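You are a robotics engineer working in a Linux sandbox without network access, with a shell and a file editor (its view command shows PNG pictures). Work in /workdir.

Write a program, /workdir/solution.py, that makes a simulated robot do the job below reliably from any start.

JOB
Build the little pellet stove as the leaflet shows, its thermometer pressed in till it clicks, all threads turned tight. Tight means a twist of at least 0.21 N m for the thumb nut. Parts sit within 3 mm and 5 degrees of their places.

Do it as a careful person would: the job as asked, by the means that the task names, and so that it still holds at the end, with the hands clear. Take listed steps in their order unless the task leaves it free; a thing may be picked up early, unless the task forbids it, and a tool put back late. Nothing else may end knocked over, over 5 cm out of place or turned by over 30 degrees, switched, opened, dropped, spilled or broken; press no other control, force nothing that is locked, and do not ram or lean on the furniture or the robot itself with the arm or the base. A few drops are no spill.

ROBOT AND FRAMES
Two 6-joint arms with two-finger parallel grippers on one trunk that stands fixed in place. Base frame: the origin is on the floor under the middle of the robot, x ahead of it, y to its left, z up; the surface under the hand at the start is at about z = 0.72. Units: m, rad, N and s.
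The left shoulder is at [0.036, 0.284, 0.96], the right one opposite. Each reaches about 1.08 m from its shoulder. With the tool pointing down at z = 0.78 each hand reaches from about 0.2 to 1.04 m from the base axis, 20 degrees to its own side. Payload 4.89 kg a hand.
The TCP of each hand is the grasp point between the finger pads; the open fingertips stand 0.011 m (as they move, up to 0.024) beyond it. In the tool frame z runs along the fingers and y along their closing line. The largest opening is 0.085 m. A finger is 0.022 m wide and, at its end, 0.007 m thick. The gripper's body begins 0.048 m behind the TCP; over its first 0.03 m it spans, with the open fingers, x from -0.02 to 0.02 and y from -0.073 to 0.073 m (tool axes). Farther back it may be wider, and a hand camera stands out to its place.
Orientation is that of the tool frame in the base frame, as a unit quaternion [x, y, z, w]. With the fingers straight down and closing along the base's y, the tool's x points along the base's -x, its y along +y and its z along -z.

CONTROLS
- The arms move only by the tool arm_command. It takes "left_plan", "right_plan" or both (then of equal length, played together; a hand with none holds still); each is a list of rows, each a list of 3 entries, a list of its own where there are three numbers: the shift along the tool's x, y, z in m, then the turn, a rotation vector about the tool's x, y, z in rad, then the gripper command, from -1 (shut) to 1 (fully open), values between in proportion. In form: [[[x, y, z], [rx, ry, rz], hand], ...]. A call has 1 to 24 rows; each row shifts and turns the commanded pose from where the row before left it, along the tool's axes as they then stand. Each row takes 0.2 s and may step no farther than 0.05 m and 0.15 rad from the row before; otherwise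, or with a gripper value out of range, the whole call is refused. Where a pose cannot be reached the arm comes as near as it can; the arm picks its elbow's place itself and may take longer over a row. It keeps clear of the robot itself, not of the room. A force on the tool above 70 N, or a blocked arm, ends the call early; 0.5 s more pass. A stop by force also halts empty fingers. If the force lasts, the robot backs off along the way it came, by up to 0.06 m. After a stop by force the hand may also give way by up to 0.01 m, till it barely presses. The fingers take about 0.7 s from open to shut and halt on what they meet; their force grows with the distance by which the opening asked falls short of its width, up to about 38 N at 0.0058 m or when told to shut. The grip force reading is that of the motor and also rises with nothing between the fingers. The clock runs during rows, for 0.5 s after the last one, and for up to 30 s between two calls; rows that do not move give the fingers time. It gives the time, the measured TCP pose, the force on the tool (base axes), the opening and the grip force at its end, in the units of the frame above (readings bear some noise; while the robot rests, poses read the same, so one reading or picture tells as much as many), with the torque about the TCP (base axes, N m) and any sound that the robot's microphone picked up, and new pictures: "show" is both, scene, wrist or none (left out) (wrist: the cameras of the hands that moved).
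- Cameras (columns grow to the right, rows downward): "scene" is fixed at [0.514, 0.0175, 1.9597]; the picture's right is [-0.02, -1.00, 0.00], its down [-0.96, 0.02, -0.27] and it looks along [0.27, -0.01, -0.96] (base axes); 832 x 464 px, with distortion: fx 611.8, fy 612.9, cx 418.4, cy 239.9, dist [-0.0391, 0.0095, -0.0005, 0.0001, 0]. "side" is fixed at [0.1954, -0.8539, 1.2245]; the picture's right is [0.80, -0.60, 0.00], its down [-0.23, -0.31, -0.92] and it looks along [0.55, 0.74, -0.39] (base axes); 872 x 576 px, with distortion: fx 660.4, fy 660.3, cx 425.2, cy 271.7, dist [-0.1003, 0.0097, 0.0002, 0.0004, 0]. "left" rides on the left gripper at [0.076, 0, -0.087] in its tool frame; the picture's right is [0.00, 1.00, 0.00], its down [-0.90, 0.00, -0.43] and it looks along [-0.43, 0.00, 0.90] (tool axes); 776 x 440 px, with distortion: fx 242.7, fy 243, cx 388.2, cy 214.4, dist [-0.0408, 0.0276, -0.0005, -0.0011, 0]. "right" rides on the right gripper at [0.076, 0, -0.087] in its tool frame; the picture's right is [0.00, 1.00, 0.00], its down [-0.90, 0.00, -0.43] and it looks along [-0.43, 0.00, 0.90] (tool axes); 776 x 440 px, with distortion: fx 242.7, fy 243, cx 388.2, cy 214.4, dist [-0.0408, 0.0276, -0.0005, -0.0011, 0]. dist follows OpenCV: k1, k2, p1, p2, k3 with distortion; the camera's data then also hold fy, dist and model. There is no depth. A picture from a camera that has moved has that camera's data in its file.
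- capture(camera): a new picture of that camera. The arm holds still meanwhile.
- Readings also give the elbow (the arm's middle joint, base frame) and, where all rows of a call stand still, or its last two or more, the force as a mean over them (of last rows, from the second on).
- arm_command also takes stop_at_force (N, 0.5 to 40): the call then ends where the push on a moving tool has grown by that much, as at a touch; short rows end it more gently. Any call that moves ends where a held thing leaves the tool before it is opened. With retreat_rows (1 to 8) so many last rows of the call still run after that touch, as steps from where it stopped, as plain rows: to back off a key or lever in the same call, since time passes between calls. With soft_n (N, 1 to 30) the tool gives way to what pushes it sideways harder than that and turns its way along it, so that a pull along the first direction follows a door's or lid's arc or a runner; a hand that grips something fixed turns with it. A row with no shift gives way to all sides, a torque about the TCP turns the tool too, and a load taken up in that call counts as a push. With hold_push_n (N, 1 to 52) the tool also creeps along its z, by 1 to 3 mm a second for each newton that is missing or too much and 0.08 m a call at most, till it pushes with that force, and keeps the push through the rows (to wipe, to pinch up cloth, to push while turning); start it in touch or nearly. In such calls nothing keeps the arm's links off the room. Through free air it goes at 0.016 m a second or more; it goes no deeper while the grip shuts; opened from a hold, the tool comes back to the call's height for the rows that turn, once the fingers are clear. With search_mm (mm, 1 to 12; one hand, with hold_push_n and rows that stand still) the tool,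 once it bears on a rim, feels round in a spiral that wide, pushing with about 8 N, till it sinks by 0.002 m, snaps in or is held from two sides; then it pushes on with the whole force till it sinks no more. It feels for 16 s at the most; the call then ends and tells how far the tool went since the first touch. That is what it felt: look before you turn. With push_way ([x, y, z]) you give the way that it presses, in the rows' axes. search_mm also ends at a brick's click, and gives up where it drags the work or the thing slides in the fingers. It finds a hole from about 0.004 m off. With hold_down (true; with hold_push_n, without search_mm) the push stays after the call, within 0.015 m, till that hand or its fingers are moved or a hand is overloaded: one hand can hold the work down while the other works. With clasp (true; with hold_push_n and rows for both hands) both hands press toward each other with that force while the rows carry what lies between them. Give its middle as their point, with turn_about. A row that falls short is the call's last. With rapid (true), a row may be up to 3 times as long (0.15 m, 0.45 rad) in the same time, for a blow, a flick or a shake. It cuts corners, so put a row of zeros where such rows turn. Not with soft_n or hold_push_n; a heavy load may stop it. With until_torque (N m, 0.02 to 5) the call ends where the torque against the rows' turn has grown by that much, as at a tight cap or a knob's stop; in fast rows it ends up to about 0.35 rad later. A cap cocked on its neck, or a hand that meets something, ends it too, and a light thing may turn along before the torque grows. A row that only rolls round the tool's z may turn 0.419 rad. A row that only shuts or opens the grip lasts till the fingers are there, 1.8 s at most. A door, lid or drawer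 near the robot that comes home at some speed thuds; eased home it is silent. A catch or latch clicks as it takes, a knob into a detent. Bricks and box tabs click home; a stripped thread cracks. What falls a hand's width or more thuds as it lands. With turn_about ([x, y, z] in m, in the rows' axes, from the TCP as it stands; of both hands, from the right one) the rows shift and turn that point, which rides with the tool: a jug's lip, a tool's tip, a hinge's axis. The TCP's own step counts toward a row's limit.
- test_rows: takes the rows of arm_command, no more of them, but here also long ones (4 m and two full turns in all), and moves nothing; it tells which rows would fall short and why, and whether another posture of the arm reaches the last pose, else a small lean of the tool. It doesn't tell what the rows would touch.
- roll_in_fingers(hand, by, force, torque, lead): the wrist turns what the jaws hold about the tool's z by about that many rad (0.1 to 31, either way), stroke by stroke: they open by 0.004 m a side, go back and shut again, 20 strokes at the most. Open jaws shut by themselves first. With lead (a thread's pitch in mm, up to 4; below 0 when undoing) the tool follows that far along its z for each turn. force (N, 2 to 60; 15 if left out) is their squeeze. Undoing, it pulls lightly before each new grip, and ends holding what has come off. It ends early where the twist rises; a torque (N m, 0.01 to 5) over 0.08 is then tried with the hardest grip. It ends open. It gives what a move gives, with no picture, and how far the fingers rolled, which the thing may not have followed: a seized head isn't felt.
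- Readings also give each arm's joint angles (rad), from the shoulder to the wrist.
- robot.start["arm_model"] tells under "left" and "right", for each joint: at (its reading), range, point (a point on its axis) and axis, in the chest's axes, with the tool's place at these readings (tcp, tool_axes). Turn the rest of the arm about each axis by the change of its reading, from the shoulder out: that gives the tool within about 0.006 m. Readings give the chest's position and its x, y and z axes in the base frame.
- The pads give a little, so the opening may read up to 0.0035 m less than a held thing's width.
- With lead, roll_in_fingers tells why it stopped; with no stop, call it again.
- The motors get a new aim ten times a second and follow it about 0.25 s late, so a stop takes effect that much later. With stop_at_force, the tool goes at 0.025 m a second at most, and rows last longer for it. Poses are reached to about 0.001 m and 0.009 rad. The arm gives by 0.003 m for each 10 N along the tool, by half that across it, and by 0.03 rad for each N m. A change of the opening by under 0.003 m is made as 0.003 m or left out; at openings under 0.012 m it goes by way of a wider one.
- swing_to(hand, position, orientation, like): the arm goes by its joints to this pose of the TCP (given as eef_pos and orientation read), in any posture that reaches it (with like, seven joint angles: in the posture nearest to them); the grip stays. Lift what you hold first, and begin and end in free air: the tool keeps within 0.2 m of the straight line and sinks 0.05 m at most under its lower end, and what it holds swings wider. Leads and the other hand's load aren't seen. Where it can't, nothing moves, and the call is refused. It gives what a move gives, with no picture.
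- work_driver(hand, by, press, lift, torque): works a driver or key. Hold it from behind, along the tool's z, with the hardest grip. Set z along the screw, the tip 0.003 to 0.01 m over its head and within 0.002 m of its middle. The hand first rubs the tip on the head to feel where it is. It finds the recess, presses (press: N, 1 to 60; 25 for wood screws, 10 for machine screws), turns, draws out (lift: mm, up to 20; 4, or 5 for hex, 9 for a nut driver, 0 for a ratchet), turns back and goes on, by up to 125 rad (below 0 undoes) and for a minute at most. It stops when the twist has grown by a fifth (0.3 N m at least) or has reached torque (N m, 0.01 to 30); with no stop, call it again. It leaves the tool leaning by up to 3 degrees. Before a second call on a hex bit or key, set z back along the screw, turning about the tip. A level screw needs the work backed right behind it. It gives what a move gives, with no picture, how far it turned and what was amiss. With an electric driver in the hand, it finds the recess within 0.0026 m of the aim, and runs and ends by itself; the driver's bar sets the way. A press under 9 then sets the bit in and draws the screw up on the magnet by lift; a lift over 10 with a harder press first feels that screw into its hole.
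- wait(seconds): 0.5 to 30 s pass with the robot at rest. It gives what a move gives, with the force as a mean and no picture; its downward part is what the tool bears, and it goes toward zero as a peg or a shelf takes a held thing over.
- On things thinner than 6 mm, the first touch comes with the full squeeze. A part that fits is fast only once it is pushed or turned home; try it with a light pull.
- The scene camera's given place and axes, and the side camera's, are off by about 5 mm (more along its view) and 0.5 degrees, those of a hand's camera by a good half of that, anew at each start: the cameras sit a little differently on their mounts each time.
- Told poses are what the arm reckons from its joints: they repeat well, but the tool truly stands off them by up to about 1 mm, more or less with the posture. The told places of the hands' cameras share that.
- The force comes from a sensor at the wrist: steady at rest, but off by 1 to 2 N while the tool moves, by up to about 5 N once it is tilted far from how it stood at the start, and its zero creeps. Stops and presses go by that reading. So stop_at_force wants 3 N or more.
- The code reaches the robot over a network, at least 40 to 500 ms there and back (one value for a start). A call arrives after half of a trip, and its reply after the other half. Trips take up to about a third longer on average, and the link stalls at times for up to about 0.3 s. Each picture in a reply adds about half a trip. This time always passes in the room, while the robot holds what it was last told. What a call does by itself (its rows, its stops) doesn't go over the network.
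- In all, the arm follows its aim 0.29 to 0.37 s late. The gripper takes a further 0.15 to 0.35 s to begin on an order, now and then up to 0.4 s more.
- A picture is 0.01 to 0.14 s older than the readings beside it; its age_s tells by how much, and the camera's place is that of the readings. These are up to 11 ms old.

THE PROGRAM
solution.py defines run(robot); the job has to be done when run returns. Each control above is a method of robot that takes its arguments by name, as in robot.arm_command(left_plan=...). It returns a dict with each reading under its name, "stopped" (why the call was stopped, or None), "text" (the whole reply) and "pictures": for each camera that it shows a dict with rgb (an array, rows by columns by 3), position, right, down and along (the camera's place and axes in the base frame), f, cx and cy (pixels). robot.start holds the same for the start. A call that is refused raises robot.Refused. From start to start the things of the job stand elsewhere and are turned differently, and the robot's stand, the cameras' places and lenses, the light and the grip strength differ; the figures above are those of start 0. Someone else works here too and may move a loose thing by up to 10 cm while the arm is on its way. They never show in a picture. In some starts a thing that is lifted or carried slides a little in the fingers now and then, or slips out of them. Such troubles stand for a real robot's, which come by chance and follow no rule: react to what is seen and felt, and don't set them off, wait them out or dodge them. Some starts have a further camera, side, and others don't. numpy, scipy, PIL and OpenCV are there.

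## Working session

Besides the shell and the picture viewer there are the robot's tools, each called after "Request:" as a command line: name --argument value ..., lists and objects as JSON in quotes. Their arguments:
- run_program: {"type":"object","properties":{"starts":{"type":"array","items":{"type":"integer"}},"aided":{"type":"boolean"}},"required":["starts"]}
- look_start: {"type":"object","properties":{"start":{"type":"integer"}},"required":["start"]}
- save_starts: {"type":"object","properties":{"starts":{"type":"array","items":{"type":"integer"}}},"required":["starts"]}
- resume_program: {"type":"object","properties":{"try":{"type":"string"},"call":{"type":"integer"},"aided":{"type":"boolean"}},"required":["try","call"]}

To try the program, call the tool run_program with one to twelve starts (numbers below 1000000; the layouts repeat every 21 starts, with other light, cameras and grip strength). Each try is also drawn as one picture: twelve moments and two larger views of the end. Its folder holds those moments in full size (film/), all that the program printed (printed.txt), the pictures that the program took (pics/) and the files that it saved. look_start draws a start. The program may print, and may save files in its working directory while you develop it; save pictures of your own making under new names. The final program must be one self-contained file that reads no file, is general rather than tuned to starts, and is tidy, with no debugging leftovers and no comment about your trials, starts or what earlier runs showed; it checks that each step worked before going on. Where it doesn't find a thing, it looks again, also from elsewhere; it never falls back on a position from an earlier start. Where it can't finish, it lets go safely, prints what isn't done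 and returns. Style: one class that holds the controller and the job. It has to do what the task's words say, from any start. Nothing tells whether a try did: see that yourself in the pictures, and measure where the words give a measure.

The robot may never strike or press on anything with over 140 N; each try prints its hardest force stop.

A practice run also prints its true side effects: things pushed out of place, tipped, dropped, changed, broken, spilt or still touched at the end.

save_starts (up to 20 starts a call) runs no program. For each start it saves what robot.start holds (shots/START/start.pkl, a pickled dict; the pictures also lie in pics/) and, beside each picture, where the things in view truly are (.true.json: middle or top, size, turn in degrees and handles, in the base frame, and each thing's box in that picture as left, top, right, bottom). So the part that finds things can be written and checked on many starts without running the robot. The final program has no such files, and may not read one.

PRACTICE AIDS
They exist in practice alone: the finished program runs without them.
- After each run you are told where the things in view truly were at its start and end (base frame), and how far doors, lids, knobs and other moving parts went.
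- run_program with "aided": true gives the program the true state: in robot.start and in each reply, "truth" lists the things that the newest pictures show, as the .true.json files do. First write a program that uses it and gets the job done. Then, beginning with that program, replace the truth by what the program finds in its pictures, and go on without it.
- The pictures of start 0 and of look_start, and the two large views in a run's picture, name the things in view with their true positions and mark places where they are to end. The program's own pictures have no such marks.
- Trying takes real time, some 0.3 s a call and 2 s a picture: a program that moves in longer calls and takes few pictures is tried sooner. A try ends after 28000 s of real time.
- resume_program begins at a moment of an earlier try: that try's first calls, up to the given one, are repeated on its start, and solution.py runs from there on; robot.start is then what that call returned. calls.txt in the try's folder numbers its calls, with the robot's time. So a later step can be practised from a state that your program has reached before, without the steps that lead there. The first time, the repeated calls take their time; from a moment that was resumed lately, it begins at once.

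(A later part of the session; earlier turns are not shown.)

```bash
cd /workdir; cat src/d_control.py src/e_find.py
```

```text
# ---------------------------------------------------------------- the robot at work

FAST, CARRYING, NEAR, FEELING, CREEPING = 0.045, 0.03, 0.012, 0.003, 0.001  # lengths of a row
STILL = [0, 0, 0]


class StoveBuilder:
    """The controller and the job. One hand works at a time; a setback in a step is raised as a RuntimeError."""

    def __init__(self, robot):
        self.robot = robot
        self.hand, self.load, self.in_hand = 'left', None, None
        self.opening = dict.fromkeys(SIDES, WIDEST)
        self.mounts = {camera: Record(fix=np.eye(4), slack=np.repeat((shift, turn), 3)) for camera, shift, turn
                       in (('left', 0.003, 0.005), ('right', 0.003, 0.005), ('scene', 0.006, 0.009))}
        self.things, self.done = [], []
        self.table = self.base = self.home = None
        self.note(robot.start)
        self.middle = (self.tools['left'][:3, 3] + self.tools['right'][:3, 3]) / 2
        self.rests = {hand: self.rest_pose(hand, bearing(hand, self.tools[hand][:3, 3])[0]) for hand in SIDES}

    # ------------------------------------------------------------ moving

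    @property
    def tool(self):
        return self.tools[self.hand]

    def note(self, reply):
        """Keeps the readings of a reply."""
        self.reply = reply
        self.tools = {hand: frame(reply[f'{hand}_eef_pos'], Rotation.from_quat(reply[f'{hand}_orientation']).as_rotvec())
                      for hand in SIDES}
        self.width = reply[f'{self.hand}_gripper_width']
        self.force, self.moment = (np.array(reply[f'{self.hand}_{name}']) for name in ('contact_force', 'moment'))
        if self.load:
            self.load.pose = self.tool @ self.in_hand

    def grip_command(self):
        return 2 * self.opening[self.hand] / WIDEST - 1

    def play(self, rows, **options):
        """Plays rows on the working hand. Tells why it was stopped, if it was."""
        for first in range(0, len(rows), 24):
            self.note(self.robot.arm_command(**{f'{self.hand}_plan': rows[first:first + 24]}, **options))
            if self.load and (self.width < self.held_width - 0.0025 or 'left the tool' in self.reply['text']):
                lost, self.load = self.load, None
                lost.known = False
                raise RuntimeError(f'the {lost.name} slipped out of the fingers')
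            if self.reply['stopped']:
                return self.reply['stopped']
        return None

    def stand(self, rows=2, **options):
        return self.play([[STILL, STILL, self.grip_command()]] * rows, **options)

    def move(self, goal, step=NEAR, **options):
        """Goes straight to the goal. Tells why it was stopped, if it was."""
        return self.play(rows_along([self.tool, goal], step, self.grip_command()), **options)

    def nudge(self, *shifts, turn=STILL):
        """Makes these small steps (base axes), and then stands still for a steady reading."""
        rows = [[(shift @ self.tool[:3, :3]).tolist(), list(turn), self.grip_command()] for shift in shifts]
        self.play(rows + [[STILL, STILL, self.grip_command()]] * 3)

    def settle(self, goal):
        """Brings the load to the goal as nearly as the arm's steps of a millimetre allow."""
        if self.move(goal @ inverse(self.in_hand), 0.005, stop_at_force=6):
            return
        for _ in range(2):
            shift = np.round((goal - self.load.pose)[:3, 3] / 0.00105) * MM * (1, 1, 0)
            turn = turn_of(inverse(self.tool) @ goal @ inverse(self.in_hand))
            turn *= abs(turn) > 0.006
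            if shift.any() or turn.any():
                self.nudge(shift, turn=turn.tolist())
        LOG('    miss', POSE(inverse(goal) @ self.load.pose)) #D

    def set_fingers(self, opening):
        self.opening[self.hand] = min(WIDEST, opening)
        self.stand(1)

    def release(self, opening):
        self.load = None
        self.set_fingers(opening)

    def clearance(self, hand, poses, opening, load=None, in_hand=None, without=()):
        """The least gap between the arm, with its load, and all else in these poses; -1 if one is out of reach."""
        points = gripper(round(opening, 3)).points
        if load:
            points = np.vstack([points, carry(in_hand, load.shape.points[::2])])
        arms = [arm_balls(hand, pose) for pose in poses]
        if any(arm is None for arm in arms):
            return -1.0
        balls = np.vstack(arms + [np.c_[carry(pose, points), np.zeros(len(points))] for pose in poses])
        other = 'left' if hand == 'right' else 'right'
        idle = np.vstack([arm_balls(other, self.rests[other]), (*self.rests[other][:3, 3], 0.075), (0, 0, 0.9, 0.17)])
        outer = np.vstack([arm[9:] for arm in arms] + [(*pose[:3, 3], 0.075) for pose in poses])
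        gap = np.min(size(outer[:, None, :3] - idle[:, :3]) - outer[:, 3:] - idle[:, 3])
        for shape, pose in self.scenery(load, *without) + self.room():
            local = carry(inverse(pose), balls[:, :3])
            near = np.max(np.maximum(shape.low - local, local - shape.high), 1) < balls[:, 3] + 0.04
            if near.any():
                gap = min(gap, np.min(distance(shape, local[near]) - balls[near, 3]))
        return min(gap, 0.04)

    def route(self, goal):
        """Poses along a clear way to the goal. An empty hand keeps well up; a load stays low and off other things."""
        hand, opening, start = self.hand, max(self.width, self.opening[self.hand]), self.tool
        gap = partial(self.clearance, hand, opening=opening, load=self.load, in_hand=self.in_hand)
        needs = [min(0.01, gap([end])) - 0.003 for end in (start, goal)]
        if apart(start, goal) < 0.04 and angle_between(start, goal) < 0.4 and gap(line(start, goal)) > min(needs):
            return line(start, goal)
        rims = HAND_BALLS[:, None, :3] + HAND_BALLS[:, None, 3:] * np.array([X, -X, Y, -Y, Z])
        carried = carry(self.in_hand, self.load.shape.points) if self.load else np.zeros((1, 3))
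        hanging = np.vstack([carried, gripper(round(opening, 3)).points[::2], *rims])
        floor, slope = (TABLE, 1.5) if self.load else (TABLE + 0.11, 0.5)
        ground = relief(self.scenery(self.load), 0.02 if self.load else 0.035)

        def way(laps, spare, bulge):
            poses = np.array([drawn_in(hand, shifted(pose, Z * (max(start[2, 3], goal[2, 3]) - pose[2, 3])))
                              for pose in arc(hand, start, goal, laps, bulge)])
            places = poses[:, :3, 3]
            offsets = hanging @ poses[:, :3, :3].transpose(0, 2, 1)
            under = ground(places[:, None] + offsets).clip(floor)
            levels = np.max(under + spare - offsets[..., 2], 1)
            levels[[0, -1]] = np.maximum(levels[[0, -1]], (start[2, 3], goal[2, 3]))
            gone = np.cumsum(size(np.diff(places, axis=0, prepend=places[:1])))
            levels = cv2.dilate(levels, np.ones(3)).ravel()
            places[:, 2] = np.max(levels - slope * abs(gone[:, None] - gone), 1)
            risk = places[:, 2] - TABLE + 0.1 * (under[:, :len(carried)].max(1) > floor + 0.005)
            if self.load:
                risk += np.any(abs(carry(inverse(self.table), places)[:, :2]) > np.subtract(TABLE_HALF, 0.05), 1)
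            return np.diff(gone) @ (0.05 + risk[1:]), poses

        bulges = [np.zeros(2)] + [length * direction(k * np.pi / 4) for length in (0.07, 0.15, 0.25) for k in range(8)]
        for spare, laps in product((0.02, 0.07, 0.14), (0, 1, -1)):
            if not all(posture(hand, drawn_in(hand, shifted(pose, Z * (0.95 - pose[2, 3]))))
                       for pose in arc(hand, start, goal, laps, bulges[0])[2:-2:2]):
                continue
            ways = (way(laps, spare, bulge) for bulge in bulges)
            for _, poses in sorted(ways, key=lambda way: way[0]) if self.load else ways:
                across = [drawn_in(hand, pose) for pose in poses]
                up, down = line(start, across[0]), line(across[-1], goal)
                if gap(up) > needs[0] and gap(down) > needs[1] and all(
                        gap(half) > min(0.012, gap(half[:1]) - 0.003)
                        for half in (across[:len(across) // 2], across[:len(across) // 2 - 1:-1])):
                    return up + across + down
        raise RuntimeError('there is no clear way')

    def travel(self, goal):
        if self.play(rows_along(self.route(goal), CARRYING if self.load else FAST, self.grip_command())):
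            raise RuntimeError('the arm was stopped on its way')

    @staticmethod
    def rest_pose(hand, heading):
        return flat(*shoulder(hand)[:2], heading, 1.08) @ frame(X * 0.29, Z * 0.45 * SIDES[hand]) @ DOWN

    def rest(self):
        """Takes the working hand out of the way."""
        self.opening[self.hand] = WIDEST if self.width > 0.06 else self.opening[self.hand]
        if size(self.tool[:3, 3] - self.rests[self.hand][:3, 3]) > 0.02:
            self.travel(self.rests[self.hand])

    def use(self, hand):
        if hand != self.hand:
            self.rest()
            self.hand = hand
            self.note(self.reply)

    # ------------------------------------------------------------ looking

    def view_of(self, camera, picture):
        hands = [camera] if camera in SIDES else SIDES
        view = make_view(picture, self.mounts[camera], [
            (gripper(round(min(WIDEST, self.reply[f'{hand}_gripper_width']), 3)), self.tools[hand]) for hand in hands])
        area, half = (flat(*self.middle[:2]), (0.3, 0.3)) if self.table is None else (self.table, TABLE_HALF)
        eye = camera_pose(view)
        rays = np.c_[np.random.default_rng(0).uniform(-1, 1, (1200, 2)) * view.centre / view.focal, np.ones(1200)] @ eye[:3, :3].T
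        ground = eye[:3, 3] + rays * (TABLE - eye[2, 3]) / rays[:, 2:]
        ground = ground[in_sight(view, ground)]
        bare = np.all(abs(carry(inverse(area), ground)[:, :2]) < half, 1) & in_sight(view, ground, self.scenery() + self.room())
        view.grey = commonest(shades(view, ground[bare] if bare.sum() > 20 else ground))
        return view

    def look(self):
        """A picture of the working hand's camera, taken at rest."""
        self.stand(show='wrist')
        return self.view_of(self.hand, self.reply['pictures'][self.hand])

    def overview(self):
        self.rest()
        return self.view_of('scene', self.robot.capture(camera='scene')['pictures']['scene'])

    def scenery(self, *without):
        """The models and poses of the known things, which may hide others."""
        return [(t.shape, t.pose) for t in self.things if t.known and not among(t, without)]

    def room(self):
        return [] if self.table is None else [(ROOM, self.table)]

    def hands_for(self, point):
        return sorted(SIDES, key=lambda hand: bearing(hand, point)[1] - 0.1 * (hand == self.hand))

    def look_at(self, point, reach, hands=None, roll=0.0):
        """Brings a hand's camera to this distance from the point and takes a picture; None if no hand can."""
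        hands = hands or self.hands_for(point)
        for lean, hand, turn in product(np.radians(np.arange(0, 61, 15)), hands, (0, 0.5, -0.5)):
            heading = bearing(hand, point)[0] + 0.15 * SIDES[hand] + turn
            pose = frame(turn=Z * heading) @ frame(turn=Y * -lean) @ frame(turn=Z * roll) @ DOWN
            pose[:3, 3] = point - pose[:3, :3] @ (LENS + reach * np.array([-0.17, 0, 0.985]))
            if self.clearance(hand, [pose], WIDEST) > 0.025:
                self.use(hand)
                self.opening[hand] = WIDEST
                self.travel(pose)
                return self.look()
        return None

    def rate(self, thing, view, pose):
        """Fits a loose thing to a view from this pose on. Gives the pose and how surely the thing is there (0 to 1)."""
        spins = thing.name in ROUND and lean_of(pose) < 0.3
        slack = 0.01, 0.01, 0.0003, 0, 0.05 * (thing.name in PLATE_PLACES), 0 if spins else 0.06
        others = self.scenery(thing)
        found, share = fit([view], thing.shape, pose, slack, others, (10, 5, 2.5, 1.5))
        shown = visible_edges(view, thing.shape, found, others).part
        sureness = share * colour_match([view], thing.shape, found, others) * min(1.0, shown / 0.35)
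        if thing.name == 'thermometer' and view.mount is not self.mounts['scene']:
            found = read_needle(view, found)
        return shifted(found, Z * (pose[2, 3] - found[2, 3])), sureness

    def is_vacant(self, thing, pose):
        """Whether no other known thing is where this one would be."""
        own = footprint(thing.shape, [pose], 0)
        if pose[2, 3] > TABLE + 0.02:
            return True
        racked = thing.name in (*PLATE_PLACES, 'rack')
        others = [footprint(t.shape, [t.pose], 0) for t in self.things
                  if t is not thing and t.known and not (racked and t.name in (*PLATE_PLACES, 'rack'))]
        return all(overlap(own, other) < 0.3 * min(cv2.contourArea(own), cv2.contourArea(other)) for other in others)

    def find(self, thing, view, area, half, rests=(np.eye(4),), swing=np.pi, guesses=()):
        """Searches an area of the view for a thing, turned by swing at most. Tells whether it is there."""
        poses = list(guesses)
        for rest in rests:
            sides = LIKE_SIDES.get(thing.name, 1) if lean_of(rest) < 0.3 else 1
            steps = int(min(swing, np.pi / sides) / 0.07) if sides < 24 else 0
            proposed = propose(view, thing.shape, rest, np.arange(-steps, steps + 1) * 0.07, area, half)
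            poses += islice((pose for pose in islice(proposed, 60) if self.is_vacant(thing, pose)), 3)
        if rests and swing == np.pi and thing.name in ('base', 'hood', 'full rack'):
            poses += [pose @ frame(turn=Z * np.pi) for pose in poses[:2]]
        rated = [self.rate(thing, view, pose) for pose in poses]
        pose, sureness = max((r for r in rated if self.is_vacant(thing, r[0])), key=lambda r: r[1], default=(None, 0))
        LOG(f'  find {thing.name} {sureness:.2f} of', np.round([r[1] for r in rated], 2), POSE(pose), TRUE(thing.name, pose)) #D
        if sureness > 0.4:
            thing.pose, thing.known = pose, True
        return sureness > 0.4

    def find_near(self, thing, view):
        """Finds a thing at or near its last place, and brings the places of its neighbours up to date."""
        area = ground_of(thing.pose)
        rests = [inverse(area) @ thing.pose]
        found = (self.find(thing, view, area, (0, 0), (), guesses=[thing.pose])
                 or self.find(thing, view, area, (0.025, 0.025), rests, 0.15)
                 or self.find(thing, view, area, (0.13, 0.13), rests))
        for other in self.things:
            if not among(other, (thing, self.base)) and other.known and apart(other.pose, area) < 0.2:
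                pose, sureness = self.rate(other, view, other.pose)
                other.pose = pose if sureness > 0.55 else other.pose
        return found

    def search(self, thing, view=None):
        """Looks for a thing all over the table: from above, then with the hands' cameras."""
        thing.known = False
        area, half = (flat(*self.middle[:2]), (0.6, 0.6)) if self.table is None else (self.table, TABLE_HALF)
        LOG('search', thing.name) #D
        if self.find(thing, view or self.overview(), area, half):
            return
        spots = carry(area, [(x, y, 0.03) for x in (-0.28, -0.05, 0.2) for y in (-0.42, -0.14, 0.14, 0.42)])
        for spot in sorted(spots, key=lambda spot: size(spot - thing.pose[:3, 3])):
            view = self.look_at(spot, 0.33)
            if view and self.find(thing, view, flat(*spot[:2], yaw_of(area)), (0.2, 0.22)):
                return
        raise RuntimeError(f'the {thing.name} is nowhere to be seen')

    def add(self, name, pose=None):
        thing = Record(name=name, shape=SHAPES[name], known=pose is not None,
                       pose=flat(*self.middle[:2]) if pose is None else pose)
        self.things.append(thing)
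        return thing

    def find_table(self, view):
        """Fits the table's outline round the base, and picks resting places for the hands that keep off the wall."""
        self.table, share = fit([view], TOP, ground_of(self.base.pose), (0.01, 0.01, 0, 0, 0, 0.01), self.scenery())
        LOG('table', POSE(inverse(self.base.pose) @ self.table), round(share, 2)) #D
        for hand in SIDES:
            poses = (self.rest_pose(hand, heading * SIDES[hand]) for heading in np.arange(-0.3, -1.2, -0.15))
            self.rests[hand] = next((p for p in poses if self.clearance(hand, [p], WIDEST) > 0.035), self.rests[hand])

    def survey(self):
        """Finds the base, the table and all the parts."""
        self.things = []
        for hand in SIDES:
            self.use(hand)
            self.rest()
        view = self.overview()
        self.base = self.add('base')
        self.search(self.base, view)
        self.find_table(view)
        for hand in SIDES:
            self.hand = hand
            self.note(self.reply)
            self.rest()
        seen = self.base.pose
        self.find_base()
        view.mount.fix = inverse(view.told) @ self.base.pose @ inverse(seen) @ camera_pose(view)
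        fit([view], self.base.shape, self.base.pose, np.zeros(6), reaches=(3, 2, 1.5), calibrate=True)
        self.find_table(view)
        view = self.overview()
        missing = []
        for name in ('hood', 'full rack', *['brick'] * 4, 'grate', 'hopper', 'nut', 'nut', 'stand', 'lid', 'thermometer',
                     'cowl', 'chimney'):
            if not self.find(self.add(name), view, self.table, TABLE_HALF):
                missing.append(self.things[-1])
        for thing in missing:
            self.search(thing, view)
        rack = self.named('full rack')[0]
        rack.name, rack.shape = 'rack', SHAPES['rack']
        for name, place in PLATE_PLACES.items():
            self.add(name, rack.pose @ place)
        self.calibrate()
        self.home = self.base.pose

    def named(self, name):
        return [thing for thing in self.things if thing.name == name]

    def find_base(self):
        for reach in (0.27, 0.33, 0.39):
            view = self.look_at(carry(self.base.pose, Z * self.base.shape.high[2] / 2), reach)
            if view and self.find_near(self.base, view):
                return
        raise RuntimeError('the base does not show where it should be')

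    def calibrate(self):
        """Finds how the hands' cameras truly sit, from pictures of the base with each hand turned to all sides."""
        base = self.base
        for hand in self.hands_for(base.pose[:3, 3])[::-1]:
            views = [self.look_at(carry(base.pose, Z * 0.03), reach, [hand], roll)
                     for reach, roll in ((0.2, 1.9), (0.3, 0.6), (0.2, -0.6), (0.27, -1.9))]
            views = [view for view in views if view]
            if len(views) > 2:
                before = self.mounts[hand].fix
                pose, share = fit(views, base.shape, base.pose, (0.01, 0.01, 0, 0, 0, 0.05), self.scenery(base),
                                  (14, 10, 6, 3, 2, 1.5, 1.5), calibrate=True)
                LOG('calibrated', hand, len(views), round(share, 2), POSE(self.mounts[hand].fix), POSE(pose)) #D
                if share < 0.4:
                    self.mounts[hand].fix = before
                    raise RuntimeError('the pictures of the base do not agree')
                base.pose = pose
```

```bash
cd /workdir; cat src/f_job.py
```

```text
    # ------------------------------------------------------------ planning

    def opening_for(self, hand, thing, pose, grasp, margins, least):
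        """The widest of these openings with which the hand comes clear to a grasp of the thing at this pose."""
        tool = pose @ grasp.pose
        way = [tool @ frame(Z * -back) for back in np.linspace(0, BACK, 4)] + [shifted(tool, Z * LIFT)]
        for opening in np.minimum(WIDEST, grasp.width + np.array(margins)):
            if self.clearance(hand, way, opening, without=[thing]) > least:
                return opening
        return None

    def pickings(self, thing, pose, most_lean):
        """The ways to take a thing that lies at this pose, the easiest first."""
        ways = []
        for hand, grasp in product(SIDES, grasps(thing.name)):
            arm = grasp.lean <= most_lean and posture(hand, pose @ grasp.pose)
            if arm:
                ways.append((grasp.cost + arm.strain + 0.3 * bearing(hand, pose[:3, 3])[1], hand, grasp))
        for _, hand, grasp in sorted(ways, key=lambda way: way[0]):
            arm = arm_balls(hand, pose @ grasp.pose)
            if np.min(distance(thing.shape, carry(inverse(pose), arm[:, :3])) - arm[:, 3]) > 0.003:
                yield hand, grasp

    def plan(self, thing, goals, pose=None, most_lean=9.0, above=0.04, look_ahead=False):
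        """A hand, a grasp and one of the goals, such that the thing can be taken and put there; None if there is none."""
        pose = thing.pose if pose is None else pose
        for hand, grasp in self.pickings(thing, pose, most_lean):
            arms = [(posture(hand, shifted(goal @ grasp.pose, Z * above)), goal) for goal in goals]
            ends = [goal for arm, goal in sorted((a for a in arms if a[0] and a[0].strain < 0.4), key=lambda a: a[0].strain)]
            opening = ends and self.opening_for(hand, thing, pose, grasp, (0.03, 0.018, 0.01), 0.002)
            for goal in ends if opening else ():
                if look_ahead or self.opening_for(hand, thing, goal, grasp, (RELEASE,), 0.0005):
                    return Record(hand=hand, grasp=grasp, opening=opening, goal=goal)
        return None

    @staticmethod
    def alike(name, pose):
        """The poses in which the part looks just as in this one."""
        sides = LIKE_SIDES.get(name, 1)
        return [pose @ frame(turn=Z * 2 * np.pi * k / sides) for k in range(sides)]

    # ------------------------------------------------------------ handling

    def take(self, thing, make_plan):
        """Grips a thing as make_plan says, following it if it has been moved. Gives the plan; None if there is none."""
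        for _ in range(8):
            if not thing.known:
                self.search(thing)
            plan, expected = make_plan(), thing.pose
            if not plan:
                return None
            LOG('take', thing.name, plan.hand, 'lean', round(np.degrees(plan.grasp.lean)), 'open', round(plan.opening, 3)) #D
            self.use(plan.hand)
            self.opening[self.hand] = plan.opening
            self.travel(thing.pose @ plan.grasp.pose @ frame(Z * -BACK))
            if not self.find_near(thing, self.look()):
                thing.known = False
            elif (apart(thing.pose, expected) < 0.012 and angle_between(thing.pose, expected) < 0.12
                  and self.opening_for(self.hand, thing, thing.pose, plan.grasp, [plan.opening - plan.grasp.width], 0.001)
                  and self.close_on(thing, plan.grasp)):
                return plan
        raise RuntimeError(f'the {thing.name} could not be gripped')

    def close_on(self, thing, grasp):
        """Goes in to the grasp and shuts the fingers. If the thing isn't there, backs out again."""
        opening, tool = self.opening[self.hand], thing.pose @ grasp.pose
        self.move(tool @ frame(Z * -0.04))
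        if not self.move(tool, 0.005, stop_at_force=8):
            pose, sureness = self.rate(thing, self.look(), thing.pose)
            LOG('  last look', round(sureness, 2), POSE(inverse(thing.pose) @ pose), 'tool', POSE(inverse(tool) @ self.tool)) #D
            if sureness > 0.25 and apart(pose, thing.pose) < 0.004:
                self.set_fingers(0.0)
                LOG('  width', self.width) #D
                if abs(self.width - grasp.width) < 0.0028:
                    slide = carry(inverse(self.tool), tool[:3, 3]) * (1, 0, 1)
                    self.load, self.in_hand, self.held_width = thing, frame(slide) @ inverse(grasp.pose), self.width
                    if thing.pose[2, 3] < TABLE + 0.01:
                        thing.spot = thing.pose
                    return True
                self.set_fingers(opening)
        LOG('  backing out', self.reply['stopped']) #D
        self.move(tool @ frame(Z * -BACK))
        return False

    def lift(self, height=LIFT):
        self.move(shifted(self.tool, unit(self.load.pose[:3, 2] * (self.load.name in PLATE_PLACES) + 0.01 * Z) * height), 0.006)

    def check_hold(self, view):
        """Finds how the load truly sits between the fingers: about as it did before, unless it has clearly slid."""
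        load, pivot = self.load, self.tool @ frame(Z * (fingertip(self.width) - 0.008))
        fits = [fit([view], load.shape, load.pose, (shift, 0.0004, shift, 0.002, turn, 0.002), (), reaches, pivot=pivot)
                for shift, turn, reaches in ((0.0006, 0.004, (3, 2, 1.5)), (0.004, 0.06, (9, 5, 3, 2, 1.5)))]
        pose, share = fits[fits[1][1] > fits[0][1] + 0.1]
        LOG('  hold', *(f'{s:.2f} ' + POSE(inverse(pivot) @ p @ inverse(load.pose) @ pivot) for p, s in fits), 'F', self.force) #D
        if share > 0.3:
            load.pose = read_needle(view, pose) if load.name == 'thermometer' else pose
            self.in_hand = inverse(self.tool) @ load.pose

    def back_off(self):
        self.move(drawn_in(self.hand, self.tool @ frame(Z * -BACK)))

    def put_down(self, goal):
        """Sets the load on the table."""
        thing = self.load
        self.travel(shifted(goal, Z * 0.03) @ inverse(self.in_hand))
        self.check_hold(self.look())
        self.move(shifted(goal, Z * 0.004) @ inverse(self.in_hand), 0.005, stop_at_force=6)
        self.move(shifted(goal, Z * -0.004) @ inverse(self.in_hand), CREEPING, stop_at_force=4)
        self.release(self.held_width + 0.012)
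        thing.pose = goal
        self.back_off()
        thing.known = self.find_near(thing, self.look())

    def park(self, thing, is_handy, keep_clear=()):
        """Moves a part to the nearest free spot from which it can be fitted."""
        def make_plan():
            taken = [footprint(t.shape, [t.pose], 0.035) for t in self.things if t is not thing and t.known]
            spots = carry(self.table, [(x, y, 0) for x in np.arange(-0.36, 0.2, 0.03) for y in np.arange(-0.54, 0.55, 0.03)])
            turns = [0] if thing.name in ROUND else np.radians([0, 30, -30, 60, -60, 90, -90, 120, -120, 150, -150, 180])
            for spot, turn in product(sorted(spots, key=lambda spot: size(spot - thing.pose[:3, 3])), turns):
                pose = flat(*spot[:2], yaw_of(thing.pose) + turn)
                own = footprint(thing.shape, [pose], 0)
                inside = np.all(abs(carry(inverse(self.table), np.c_[own[:, 0], 0 * own[:, 0, 0]])[:, :2]) < np.add(TABLE_HALF, -0.04))
                if inside and not any(overlap(own, other) for other in (*taken, *keep_clear)) and is_handy(pose):
                    plan = self.plan(thing, self.alike(thing.name, pose))
                    if plan:
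                        return plan
            return None

        plan = self.take(thing, make_plan)
        if not plan:
            raise RuntimeError(f'the {thing.name} is out of reach')
        LOG('park', thing.name, POSE(plan.goal)) #D
        self.lift()
        self.put_down(plan.goal)

    # ------------------------------------------------------------ the base

    def is_handy(self, thing, base_pose, pose):
        """Whether a part at this pose can be taken upright and brought to its places on a base at that pose."""
        goals = [self.alike(thing.name, base_pose @ step.place) for step in STEPS if step.name == thing.name]
        return all(self.plan(thing, each, pose, 0.0, look_ahead=True) for each in goals)

    def work_place(self):
        """The place nearest to the base's own where upright hands reach every seat, and the parts in the way there."""
        home, options = self.base.pose, []
        loose = [t for t in self.things if t is not self.base]
        takers = {t.name: {hand for hand in SIDES if all(bearing(hand, o.pose[:3, 3])[1] < 1.08 for o in self.named(t.name))}
                  for t in loose}
        for length, angle in product(np.arange(0, 0.3, 0.015), np.radians(np.arange(-20, 21, 5))):
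            pose = home @ frame((-length * np.cos(angle), length * np.sin(angle), 0))
            cost = length + 0.05 * abs(angle)
            for step in STEPS:
                tool = pose @ step.place @ frame(Z * (step.above + SHAPES[step.name].high[2]))
                hands = {hand for hand in SIDES if (arm := posture(hand, tool @ DOWN)) and arm.elbow > 0.45}
                cost += 0 if hands & takers[step.name] else 0.15 if hands else 1
            blockers = []
            for thing in loose if length else ():
                fixed = thing.name in ('stand', 'rack', 'hood', *PLATE_PLACES)
                if overlap(footprint(self.base.shape, [home, pose], 0.008 if fixed else 0.025), footprint(thing.shape, [thing.pose], 0)):
                    cost += 9 if fixed else 0.2 if thing.name == 'thermometer' else 0.06
                    blockers.append(thing)
            options.append((cost, pose, blockers))
        cost, pose, blockers = min(options, key=lambda option: option[0])
        LOG('work place', round(cost, 2), POSE(pose), [t.name for t in blockers]) #D
        return pose, blockers

    def draw_near(self):
        """Draws the base toward the robot if some seat is beyond the reach of an upright hand."""
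        goal, blockers = self.work_place()
        if apart(goal, self.base.pose) < 0.005:
            return
        lane = footprint(self.base.shape, [self.base.pose, goal], 0.045)
        for thing in blockers:
            self.park(thing, partial(self.is_handy, thing, goal), [lane])
        plan = self.take(self.base, lambda: self.plan(self.base, [goal], most_lean=0.3, look_ahead=True))
        if not plan:
            raise RuntimeError('the base is out of reach')
        self.move(goal @ inverse(self.in_hand), 0.006)
        LOG('  dragged', self.force, self.reply['stopped']) #D
        self.release(plan.opening)
        self.base.pose = ground_of(self.base.pose)
        self.back_off()
        self.find_base()
        self.calibrate()

    def push_back(self):
        """Pushes the stove back to where the base stood, with the shut fingers on the front edge of its plate."""
        for _ in range(6):
            way = carry(inverse(self.base.pose), self.home[:3, 3])[:2]
            if way[0] < 0.012:
                break
            offset = np.clip(-0.14 * way[1] / way[0], -0.03, 0.03)
            tips = frame((-0.147, offset, 0.0235), Y * -0.6) @ DOWN @ frame((0.011, 0, -fingertip(0.0)))
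            stop = self.base.pose @ frame((*way * min(1, 0.09 / way[0]), 0))
            start, end = self.base.pose @ frame(X * -0.015) @ tips, stop @ frame(X * 0.006) @ tips
            hands = [h for h in self.hands_for(end[:3, 3]) if posture(h, end) and self.clearance(h, [start], 0.0) > 0.004]
            if not hands:
                raise RuntimeError('no hand gets behind the stove to push it back')
            self.use(hands[0])
            self.set_fingers(0.0)
            self.travel(start @ frame(Z * -0.04))
            self.move(start, 0.005, stop_at_force=8)
            self.move(end, 0.005)
            LOG('  pushed', self.force, self.reply['stopped'], POSE(inverse(end) @ self.tool)) #D
            self.base.pose = ground_of(self.tool @ inverse(tips))
            self.move(shifted(self.tool, -0.02 * self.base.pose[:3, 0]), 0.005)
            self.back_off()
            self.find_base()
        LOG('back', POSE(inverse(self.home) @ self.base.pose)) #D
        if apart(self.base.pose, self.home) > 0.04:
            raise RuntimeError('the stove is not back in its place')
```

```bash
cd /workdir; cat src/g_seat.py src/z_dev.py tmp/z1.py tmp/off.py lg.sh; nproc; free -g
```

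```text
    # ------------------------------------------------------------ the steps

    def seat_of(self, step):
        return self.base.pose @ step.place

    def misfit(self, step, pose):
        """How far a pose is from the step's seat: the shift and the angle."""
        seat = self.seat_of(step)
        angle = (np.arccos(min(1.0, pose[:3, 2] @ seat[:3, 2])) if step.name in ROUND
                 else min(angle_between(pose, each) for each in self.alike(step.name, seat)))
        return carry(inverse(seat), pose[:3, 3]), angle

    def goals_of(self, step):
        """The poses in which the step's part may be let go. The thermometer's dial is to face the front."""
        seat = shifted(self.seat_of(step), Z * step.drop)
        return [seat] if step.name == 'thermometer' else self.alike(step.name, seat)

    def fetch(self, step):
        """Takes a part for the step, by way of a handier spot if need be. Gives its turn on the seat."""
        def make_plan(thing):
            return self.plan(thing, self.goals_of(step), most_lean=step.most_lean, above=step.above)

        def effort(thing):
            if not thing.known or thing.pose[2, 3] > TABLE + 0.02:
                return -9
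            plan = make_plan(thing)
            return plan.grasp.cost - plan.opening if plan else 9

        loose = self.named(step.name)
        thing = min(loose, key=effort) if len(loose) > 1 else loose[0]
        plan = self.take(thing, partial(make_plan, thing))
        if not plan:
            self.park(thing, lambda pose: self.plan(thing, self.goals_of(step), pose, 0.0, step.above))
            plan = self.take(thing, partial(make_plan, thing))
        if not plan:
            raise RuntimeError(f'the {step.name} can not be brought to its place')
        self.lift(LIFT if thing.pose[2, 3] < TABLE + 0.02 else step.above)
        return frame(turn=Z * yaw_of(inverse(self.seat_of(step)) @ plan.goal))

    def check_stove(self, step, view):
        """Brings the stove's pose up to date by what the step's part sits on. Tells whether that shows where it should."""
        shape, pose = SHAPES[step.on], self.base.pose @ PLACES[step.on]
        others = self.scenery(self.base) + [(SHAPES[s.name], self.seat_of(s)) for s in self.done if s.name != step.on]
        if visible_edges(view, shape, pose, others).part < 0.1:
            return True
        found, share = fit([view], shape, pose, (0.001, 0.001, 0, 0, 0, 0.005 * (step.on not in ROUND)), others)
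        LOG('  parent', step.on, round(share, 2), POSE(inverse(pose) @ found)) #D
        if share > 0.3:
            self.base.pose = found @ inverse(PLACES[step.on])
        return share > 0.3

    def height_over(self, step):
        return self.misfit(step, self.load.pose)[0][2]

    def lower(self, step, force):
        """Lowers the load till it is in place or bears with this force."""
        beyond = -step.drop if step.drop else 0.003 + 0.0003 * force - step.short
        self.move(shifted(self.tool, -Z * (self.height_over(step) + beyond)), 0.0015, stop_at_force=force)
        LOG('  lowered', 'F', self.force, 'M', self.reply[f'{self.hand}_moment'], self.misfit(step, self.load.pose)[0] * 1e3) #D

    def push_down(self, force, **options):
        self.stand(hold_push_n=force, push_way=(-Z @ self.tool[:3, :3]).tolist(), **options)

    def approach(self, step, turn):
        """Carries the load over its seat, following the stove if it has been moved."""
        for _ in range(3):
            seat = self.seat_of(step)
            self.travel(seat @ frame(Z * step.above) @ turn @ inverse(self.in_hand))
            view = self.look()
            self.check_hold(view)
            if not self.check_stove(step, view) and not self.find_near(self.base, view):
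                break
            if apart(seat, self.seat_of(step)) < 0.005:
                return
        raise RuntimeError('the stove does not show where it should be')

    def insert(self, step, turn):
        """Brings the load to its seat by sight and into it by feel."""
        for _ in range(3):
            self.move(self.seat_of(step) @ frame(Z * (step.depth + 0.008)) @ turn @ inverse(self.in_hand), 0.005, stop_at_force=6)
            view = self.look()
            self.check_hold(view)
            self.check_stove(step, view)
            self.settle(self.seat_of(step) @ frame(Z * (step.depth + 0.004)) @ turn)
            for force in (4, step.push):
                self.lower(step, force)
                if abs(self.height_over(step) - step.depth) < 0.003:
                    self.push_down(step.push, search_mm=3)
                    LOG('  searched', 'F', self.force, self.misfit(step, self.load.pose)[0] * 1e3) #D
                if self.height_over(step) < step.short + 0.002:
                    break
            self.check_hold(self.look())
            shift, angle = self.misfit(step, self.load.pose)
            LOG('  before release', shift * 1e3, round(np.degrees(angle), 1)) #D
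            if size(shift[:2]) < 0.004 and shift[2] < step.short + 0.003 and angle < 0.06:
                return
            self.move(shifted(self.tool, Z * (step.depth + 0.008 - shift[2])), 0.003)
        raise RuntimeError(f'the {step.name} does not go into its place')

    def screw_down(self, step):
        """Turns the nut down its stud till it is tight."""
        nut, self.load = self.load, None
        for _ in range(5):
            self.note(self.robot.roll_in_fingers(hand=self.hand, by=31, force=15, torque=NUT_TORQUE, lead=NUT_PITCH))
            nut.pose = self.tool @ self.in_hand
            LOG('  rolled', self.reply['fingers rolled'], self.misfit(step, nut.pose)[0] * 1e3) #D
            height, tight = self.misfit(step, nut.pose)[0][2], 'rose to the torque' in self.reply['text']
            if tight or height < -0.004:
                break
        self.release(self.held_width + RELEASE)
        self.back_off()
        if not tight or abs(height) > 0.004:
            raise RuntimeError('the nut does not come tight on the hood')
        nut.pose = self.seat_of(step)

    def click_home(self, step, thermometer):
        """Presses the thermometer in with the shut fingertips, ever harder, till it clicks."""
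        dial = carry(self.seat_of(step), Z * thermometer.shape.high[2])
        tips = [(hand, frame(dial + Z * 0.025, Z * heading) @ frame(turn=Y * lean) @ DOWN @ frame(Z * -fingertip(0.0)))
                for lean in (0, 0.15, 0.3) for hand in self.hands_for(dial) for heading in np.arange(12) * np.pi / 6]
        hand, pose = next(((hand, pose) for hand, pose in tips if (arm := posture(hand, pose)) and arm.strain < 0.12
                           and self.clearance(hand, [pose], 0.0) > 0.01), (None, None))
        if hand is None:
            raise RuntimeError('no hand gets over the thermometer')
        self.use(hand)
        self.set_fingers(0.0)
        self.travel(pose)
        self.move(shifted(pose, Z * -0.025), 0.0015, stop_at_force=4)
        clicked = False
        for force in (15, 25, 35, 44, 52):
            self.push_down(force, rows=8)
            height = carry(self.tool, Z * fingertip(0.0))[2] - dial[2]
            LOG('  pressed', force, round(height * 1e3, 1), self.force, [l for l in self.reply['text'].splitlines() if 'heard' in l]) #D
            clicked = any(sound in self.reply['text'] for sound in ('snap', 'click')) or height < 0.001
            if clicked:
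                break
        self.move(shifted(self.tool, Z * 0.03), 0.005)
        self.back_off()
        self.set_fingers(WIDEST)
        if not clicked:
            raise RuntimeError('the thermometer does not click home')
        thermometer.pose = self.seat_of(step)

    def check_seat(self, thing, step):
        """Looks whether the part sits in its place, in doubt from a second side. If so, it counts as part of the stove."""
        views = [self.look()]
        self.check_stove(step, views[0])
        seat, others, turns = self.seat_of(step), self.scenery(thing), step.name not in ROUND
        start = min(self.alike(step.name, seat), key=partial(angle_between, thing.pose))
        sway = 0.04 if step.name in PLATE_PLACES else 0.002
        for roll in (1.5, -1.5, None):
            _, in_place = fit(views, thing.shape, start, (0.0007, 0.0007, 0.0003, 0.002, sway, 0.005 * turns), others, (4, 2, 1.5))
            pose, share = fit(views, thing.shape, start, (0.004, 0.004, 0.005, 0.08, 0.08, 0.04 * turns), others, (14, 8, 4, 2.5, 1.5))
            shift, angle = self.misfit(step, pose)
            LOG('  seat', step.name, round(in_place, 2), round(share, 2), shift * 1e3, round(np.degrees(angle), 1), TRUE(step.name, pose)) #D
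            if in_place > max(0.35, share - 0.12) or (share > 0.4 and size(shift) < 0.0025 and angle < 0.07):
                self.things = [t for t in self.things if t is not thing]
                self.done.append(step)
                self.base.shape = model(self.base.shape.solids + [moved(s, step.place[:3, 3]) for s in thing.shape.solids], 5)
                return
            if roll:
                views += filter(None, [self.look_at(carry(seat, Z * thing.shape.high[2]), 0.2, roll=roll)])
        thing.pose, thing.known = pose, share > 0.4
        raise RuntimeError(f'the {step.name} does not sit right')

    def install(self, step):
        turn = self.fetch(step)
        thing = self.load
        self.approach(step, turn)
        self.insert(step, turn)
        if step.name == 'nut':
            self.screw_down(step)
        else:
            self.release(self.held_width + RELEASE)
            thing.pose = shifted(thing.pose, Z * -step.drop)
            self.back_off()
        if step.name == 'thermometer':
            self.click_home(step, thing)
        self.check_seat(thing, step)

    # ------------------------------------------------------------ the whole job

    def recover(self):
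        """Gets the hand clear after a setback, and sets down what it still holds."""
        if self.load is self.base:
            self.release(self.held_width + 0.02)
            self.back_off()
        elif self.load:
            self.lift()
            self.put_down(ground_of(self.load.spot))
        else:
            self.set_fingers(max(self.width, self.opening[self.hand]))

    def persist(self, action, *arguments):
        """Tries an action up to five times, and gets clear after each setback."""
        for attempts_left in range(4, -1, -1):
            try:
                if attempts_left < 4:
                    self.recover()
                return action(*arguments)
            except (RuntimeError, self.robot.Refused) as setback:
                LOG('SETBACK', setback); SAVE(self, 'setback') #D
                if not attempts_left:
                    raise
                print(f'{setback}; trying again')

    def work(self):
        try:
            self.persist(self.survey)
            SAVE(self, 'survey') #D
            self.persist(self.draw_near)
            SAVE(self, 'near') #D
            for step in STEPS[len(self.done):]:
                self.persist(self.install, step)
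                SAVE(self, f'step {len(self.done) - 1} {step.name}') #D
            self.persist(self.push_back)
            print('The stove is built.')
        except (RuntimeError, self.robot.Refused) as failure:
            left = [step.name for step in STEPS[len(self.done):]] or ['pushing the stove back']
            print(f'Stopped because {failure}. Not done: {", ".join(left)}.')
        for action in (self.recover, self.rest):
            try:
                action()
            except (RuntimeError, self.robot.Refused) as failure:
                print(f'While getting clear: {failure}.')


def run(robot):
    StoveBuilder(robot).work()


import pickle, time, os, json
np.set_printoptions(precision=3, suppress=True, linewidth=200)
DEV = Record(robot=None, calls=0, truth=[], t0=time.time(), log=None)
NAMES = {'fire brick': 'brick', 'flame guard': 'guard', 'stove front': 'front', 'fire grate': 'grate', 'stove hood': 'hood', 'chimney pipe': 'chimney', 'rain cowl': 'cowl', 'pellet hopper': 'hopper', 'hopper lid': 'lid', 'thumb nut': 'nut', 'stove thermometer': 'thermometer', 'thermometer block': 'stand'}
def LOG(*a):
    if DEV.log is None: DEV.log = open('log.txt', 'a', buffering=1)
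    print(f'[{DEV.calls}]', *a, file=DEV.log)
def POSE(p):
    return '-' if p is None else '(%.1f %.1f %.1f | %.2f %.2f %.2f)' % (*(p[:3, 3] * 1e3), *np.degrees(turn_of(p)))
def TRUE(name, pose):
    c = [t for t in DEV.truth if NAMES.get(t['name']) == name]
    if not c or pose is None: return ''
    sh = SHAPES[name]; mid = carry(pose, (sh.low + sh.high) / 2 + Z * 0.005 * (name == 'cowl'))
    t = min(c, key=lambda t: size(mid - t['centre']))
    return 'err %s tilt %s yaw %s' % (((mid - t['centre']) * 1e3).round(1), t['tilt'], t['yaw'])
class Counting:
    def __init__(s, r): s.r = r; s.Refused = r.Refused; s.start = r.start; DEV.truth = r.start.get('truth', [])
    def __getattr__(s, n):
        f = getattr(s.r, n)
        def g(**k):
            DEV.calls += 1; out = f(**k); DEV.truth = out.get('truth') or DEV.truth
            if n != 'capture' and (out.get('stopped') or 'sound' in out.get('text', '').lower() or n != 'arm_command'):
                LOG('   *', n, {a: b for a, b in k.items() if 'plan' not in a}, out.get('stopped'), [l for l in out['text'].splitlines() if not l.startswith(('left_', 'right_', 'chest', 'time'))][:4])
            return out
        return g
def SAVE(b, tag):
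    d = {k: v for k, v in b.__dict__.items() if k not in ('robot', 'reply', 'survey', 'draw_near')}
    pickle.dump((DEV.calls, d), open(f'state_{DEV.calls}.pkl', 'wb')); LOG('== checkpoint', tag, 't', b.reply['time'], 'real', round(time.time() - DEV.t0))
def LOAD(robot, path):
    b = StoveBuilder(Counting(robot)); DEV.calls, d = pickle.load(open(path, 'rb')); b.__dict__.update(d); b.note(robot.start)
    for t in b.things: t.shape = SHAPES[t.name]
    if b.home is not None: b.survey = lambda: None
    if b.done: b.draw_near = lambda: None
    b.done = STEPS[:len(b.done)]
    if b.base: b.base.shape = model(BASE + [moved(s, st.place[:3, 3]) for st in b.done for s in SHAPES[st.name].solids], 5)
    return b
def run(robot):
    StoveBuilder(Counting(robot)).work()
import sys,glob,pickle,time; sys.path.insert(0,'/workdir')
exec(''.join(open(f).read() for f in sorted(glob.glob('/workdir/src/[a-y]*.py')))+open('/workdir/src/z_dev.py').read())
from truth import *
def LOG(*a): pass
def tpose(t):
    k=NAMES[t['name']]; sh=SHAPES[k]; P=flat(*t['centre'][:2],np.radians(t['yaw']+90),t['centre'][2])@frame(turn=Y*-np.radians(t['tilt']))
    mid=(sh.low+sh.high)/2
    if k=='cowl': mid=np.array([0,0,.0225])
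    return k,P@frame(-mid)
def world(i):
    b=StoveBuilder(Record(start=pickle.load(open(f'/workdir/shots/{i}/start.pkl','rb'))))
    s=stand(i)
    if i%21==12: home=flat(.58,-.6,np.radians(-46))
    else: home=flat(*s)@frame((.1265,-.17,0))
    b.base=b.add('base',home); b.base.seated=True; b.table=b.home=home
    b.add('stand',home@frame((-.1265,.17,0)))
    T={}
    for j in (i,i+21,i+42,i+63):
        for t in truth(j):
            if t['name'] in NAMES and NAMES[t['name']]!='stand' and not any(n==t['name'] and size(np.subtract(c,t['centre']))<.012 for n,c in T): T[t['name'],tuple(t['centre'])]=t
    for t in T.values():
        k,P=tpose(t); b.add(k,P if k in PLATE_PLACES else ground_of(P))
    if b.named('guard'): b.add('rack',ground_of(b.named('guard')[0].pose@inverse(PLATE_PLACES['guard'])))
    for hand in SIDES:
        poses = (b.rest_pose(hand, heading * SIDES[hand]) for heading in np.arange(-0.3, -1.2, -0.15))
        b.rests[hand] = next((p for p in poses if b.clearance(hand, [p], WIDEST) > 0.035), b.rests[hand])
    return b
def state(run,n):
    b=StoveBuilder(Record(start=pickle.load(open('/workdir/shots/0/start.pkl','rb'))))
    c,d=pickle.load(open(f'/workdir/runs/{run}/state_{n}.pkl','rb')); b.__dict__.update(d)
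    for t in b.things: t.shape=SHAPES[t.name]
    b.done=STEPS[:len(b.done)]
    b.base.shape = model(BASE + [moved(s, st.place[:3, 3]) for st in b.done for s in SHAPES[st.name].solids], 5)
    return b
def snap(run,n):
    d=pickle.load(open(f'/workdir/runs/{run}/snaps/{n:04d}.pkl','rb'))
    b=StoveBuilder(Record(start=pickle.load(open('/workdir/shots/0/start.pkl','rb'))))
    b.hand,b.tools,b.width,b.in_hand,b.table=d['hand'],d['tools'],d['width'],d['in_hand'],d['table']; b.done=STEPS[:d['done']]
    for name,pose,known,held in d['things']:
        t=b.add(name,pose); t.known=known
        if held: b.load=t
        if name=='base': b.base=t; t.shape=model(BASE + [moved(s, st.place[:3, 3]) for st in b.done for s in SHAPES[st.name].solids], 5)
    v=Record(**d['view']); v.image=cv2.imread(f'/workdir/runs/{run}/snaps/{n:04d}.png')[...,::-1].astype('f4')+12.5
    v.hands=[(gripper(round(min(WIDEST,b.width),3)),b.tools[h]) for h in ([b.hand] if d['camera'] in SIDES else SIDES)]
    b.mounts[d['camera']]=v.mount; DEV.truth=d['truth']
    return b,v
#!/bin/bash
# lg.sh RUN [from-call] [to-call]; V=1 verbose
awk -v f=${2:-0} -v t=${3:-99999} '{n=substr($1,2)+0; if (n>=f && n<=t) print}' runs/$1/log.txt | { if [ -z "$V" ]; then grep -vE "last look|  width|miss |\* arm_command \{'stop_at_force': (4|10|18|25)\}|\* arm_command \{'hold_push|\* roll_in"; else cat; fi; } | sed -e "s/the force on the tool changed by as much as was asked.*/force/" -e 's/ | -\?0.00 -\?0.00 / | /g' -e 's/ tilt 0//' -e 's/; the commanded.*//' | cut -c1-${W:-170}
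2
               total        used        free      shared  buff/cache   available
Mem:               3           0           3           0           0           3
Swap:              0           0           0
```

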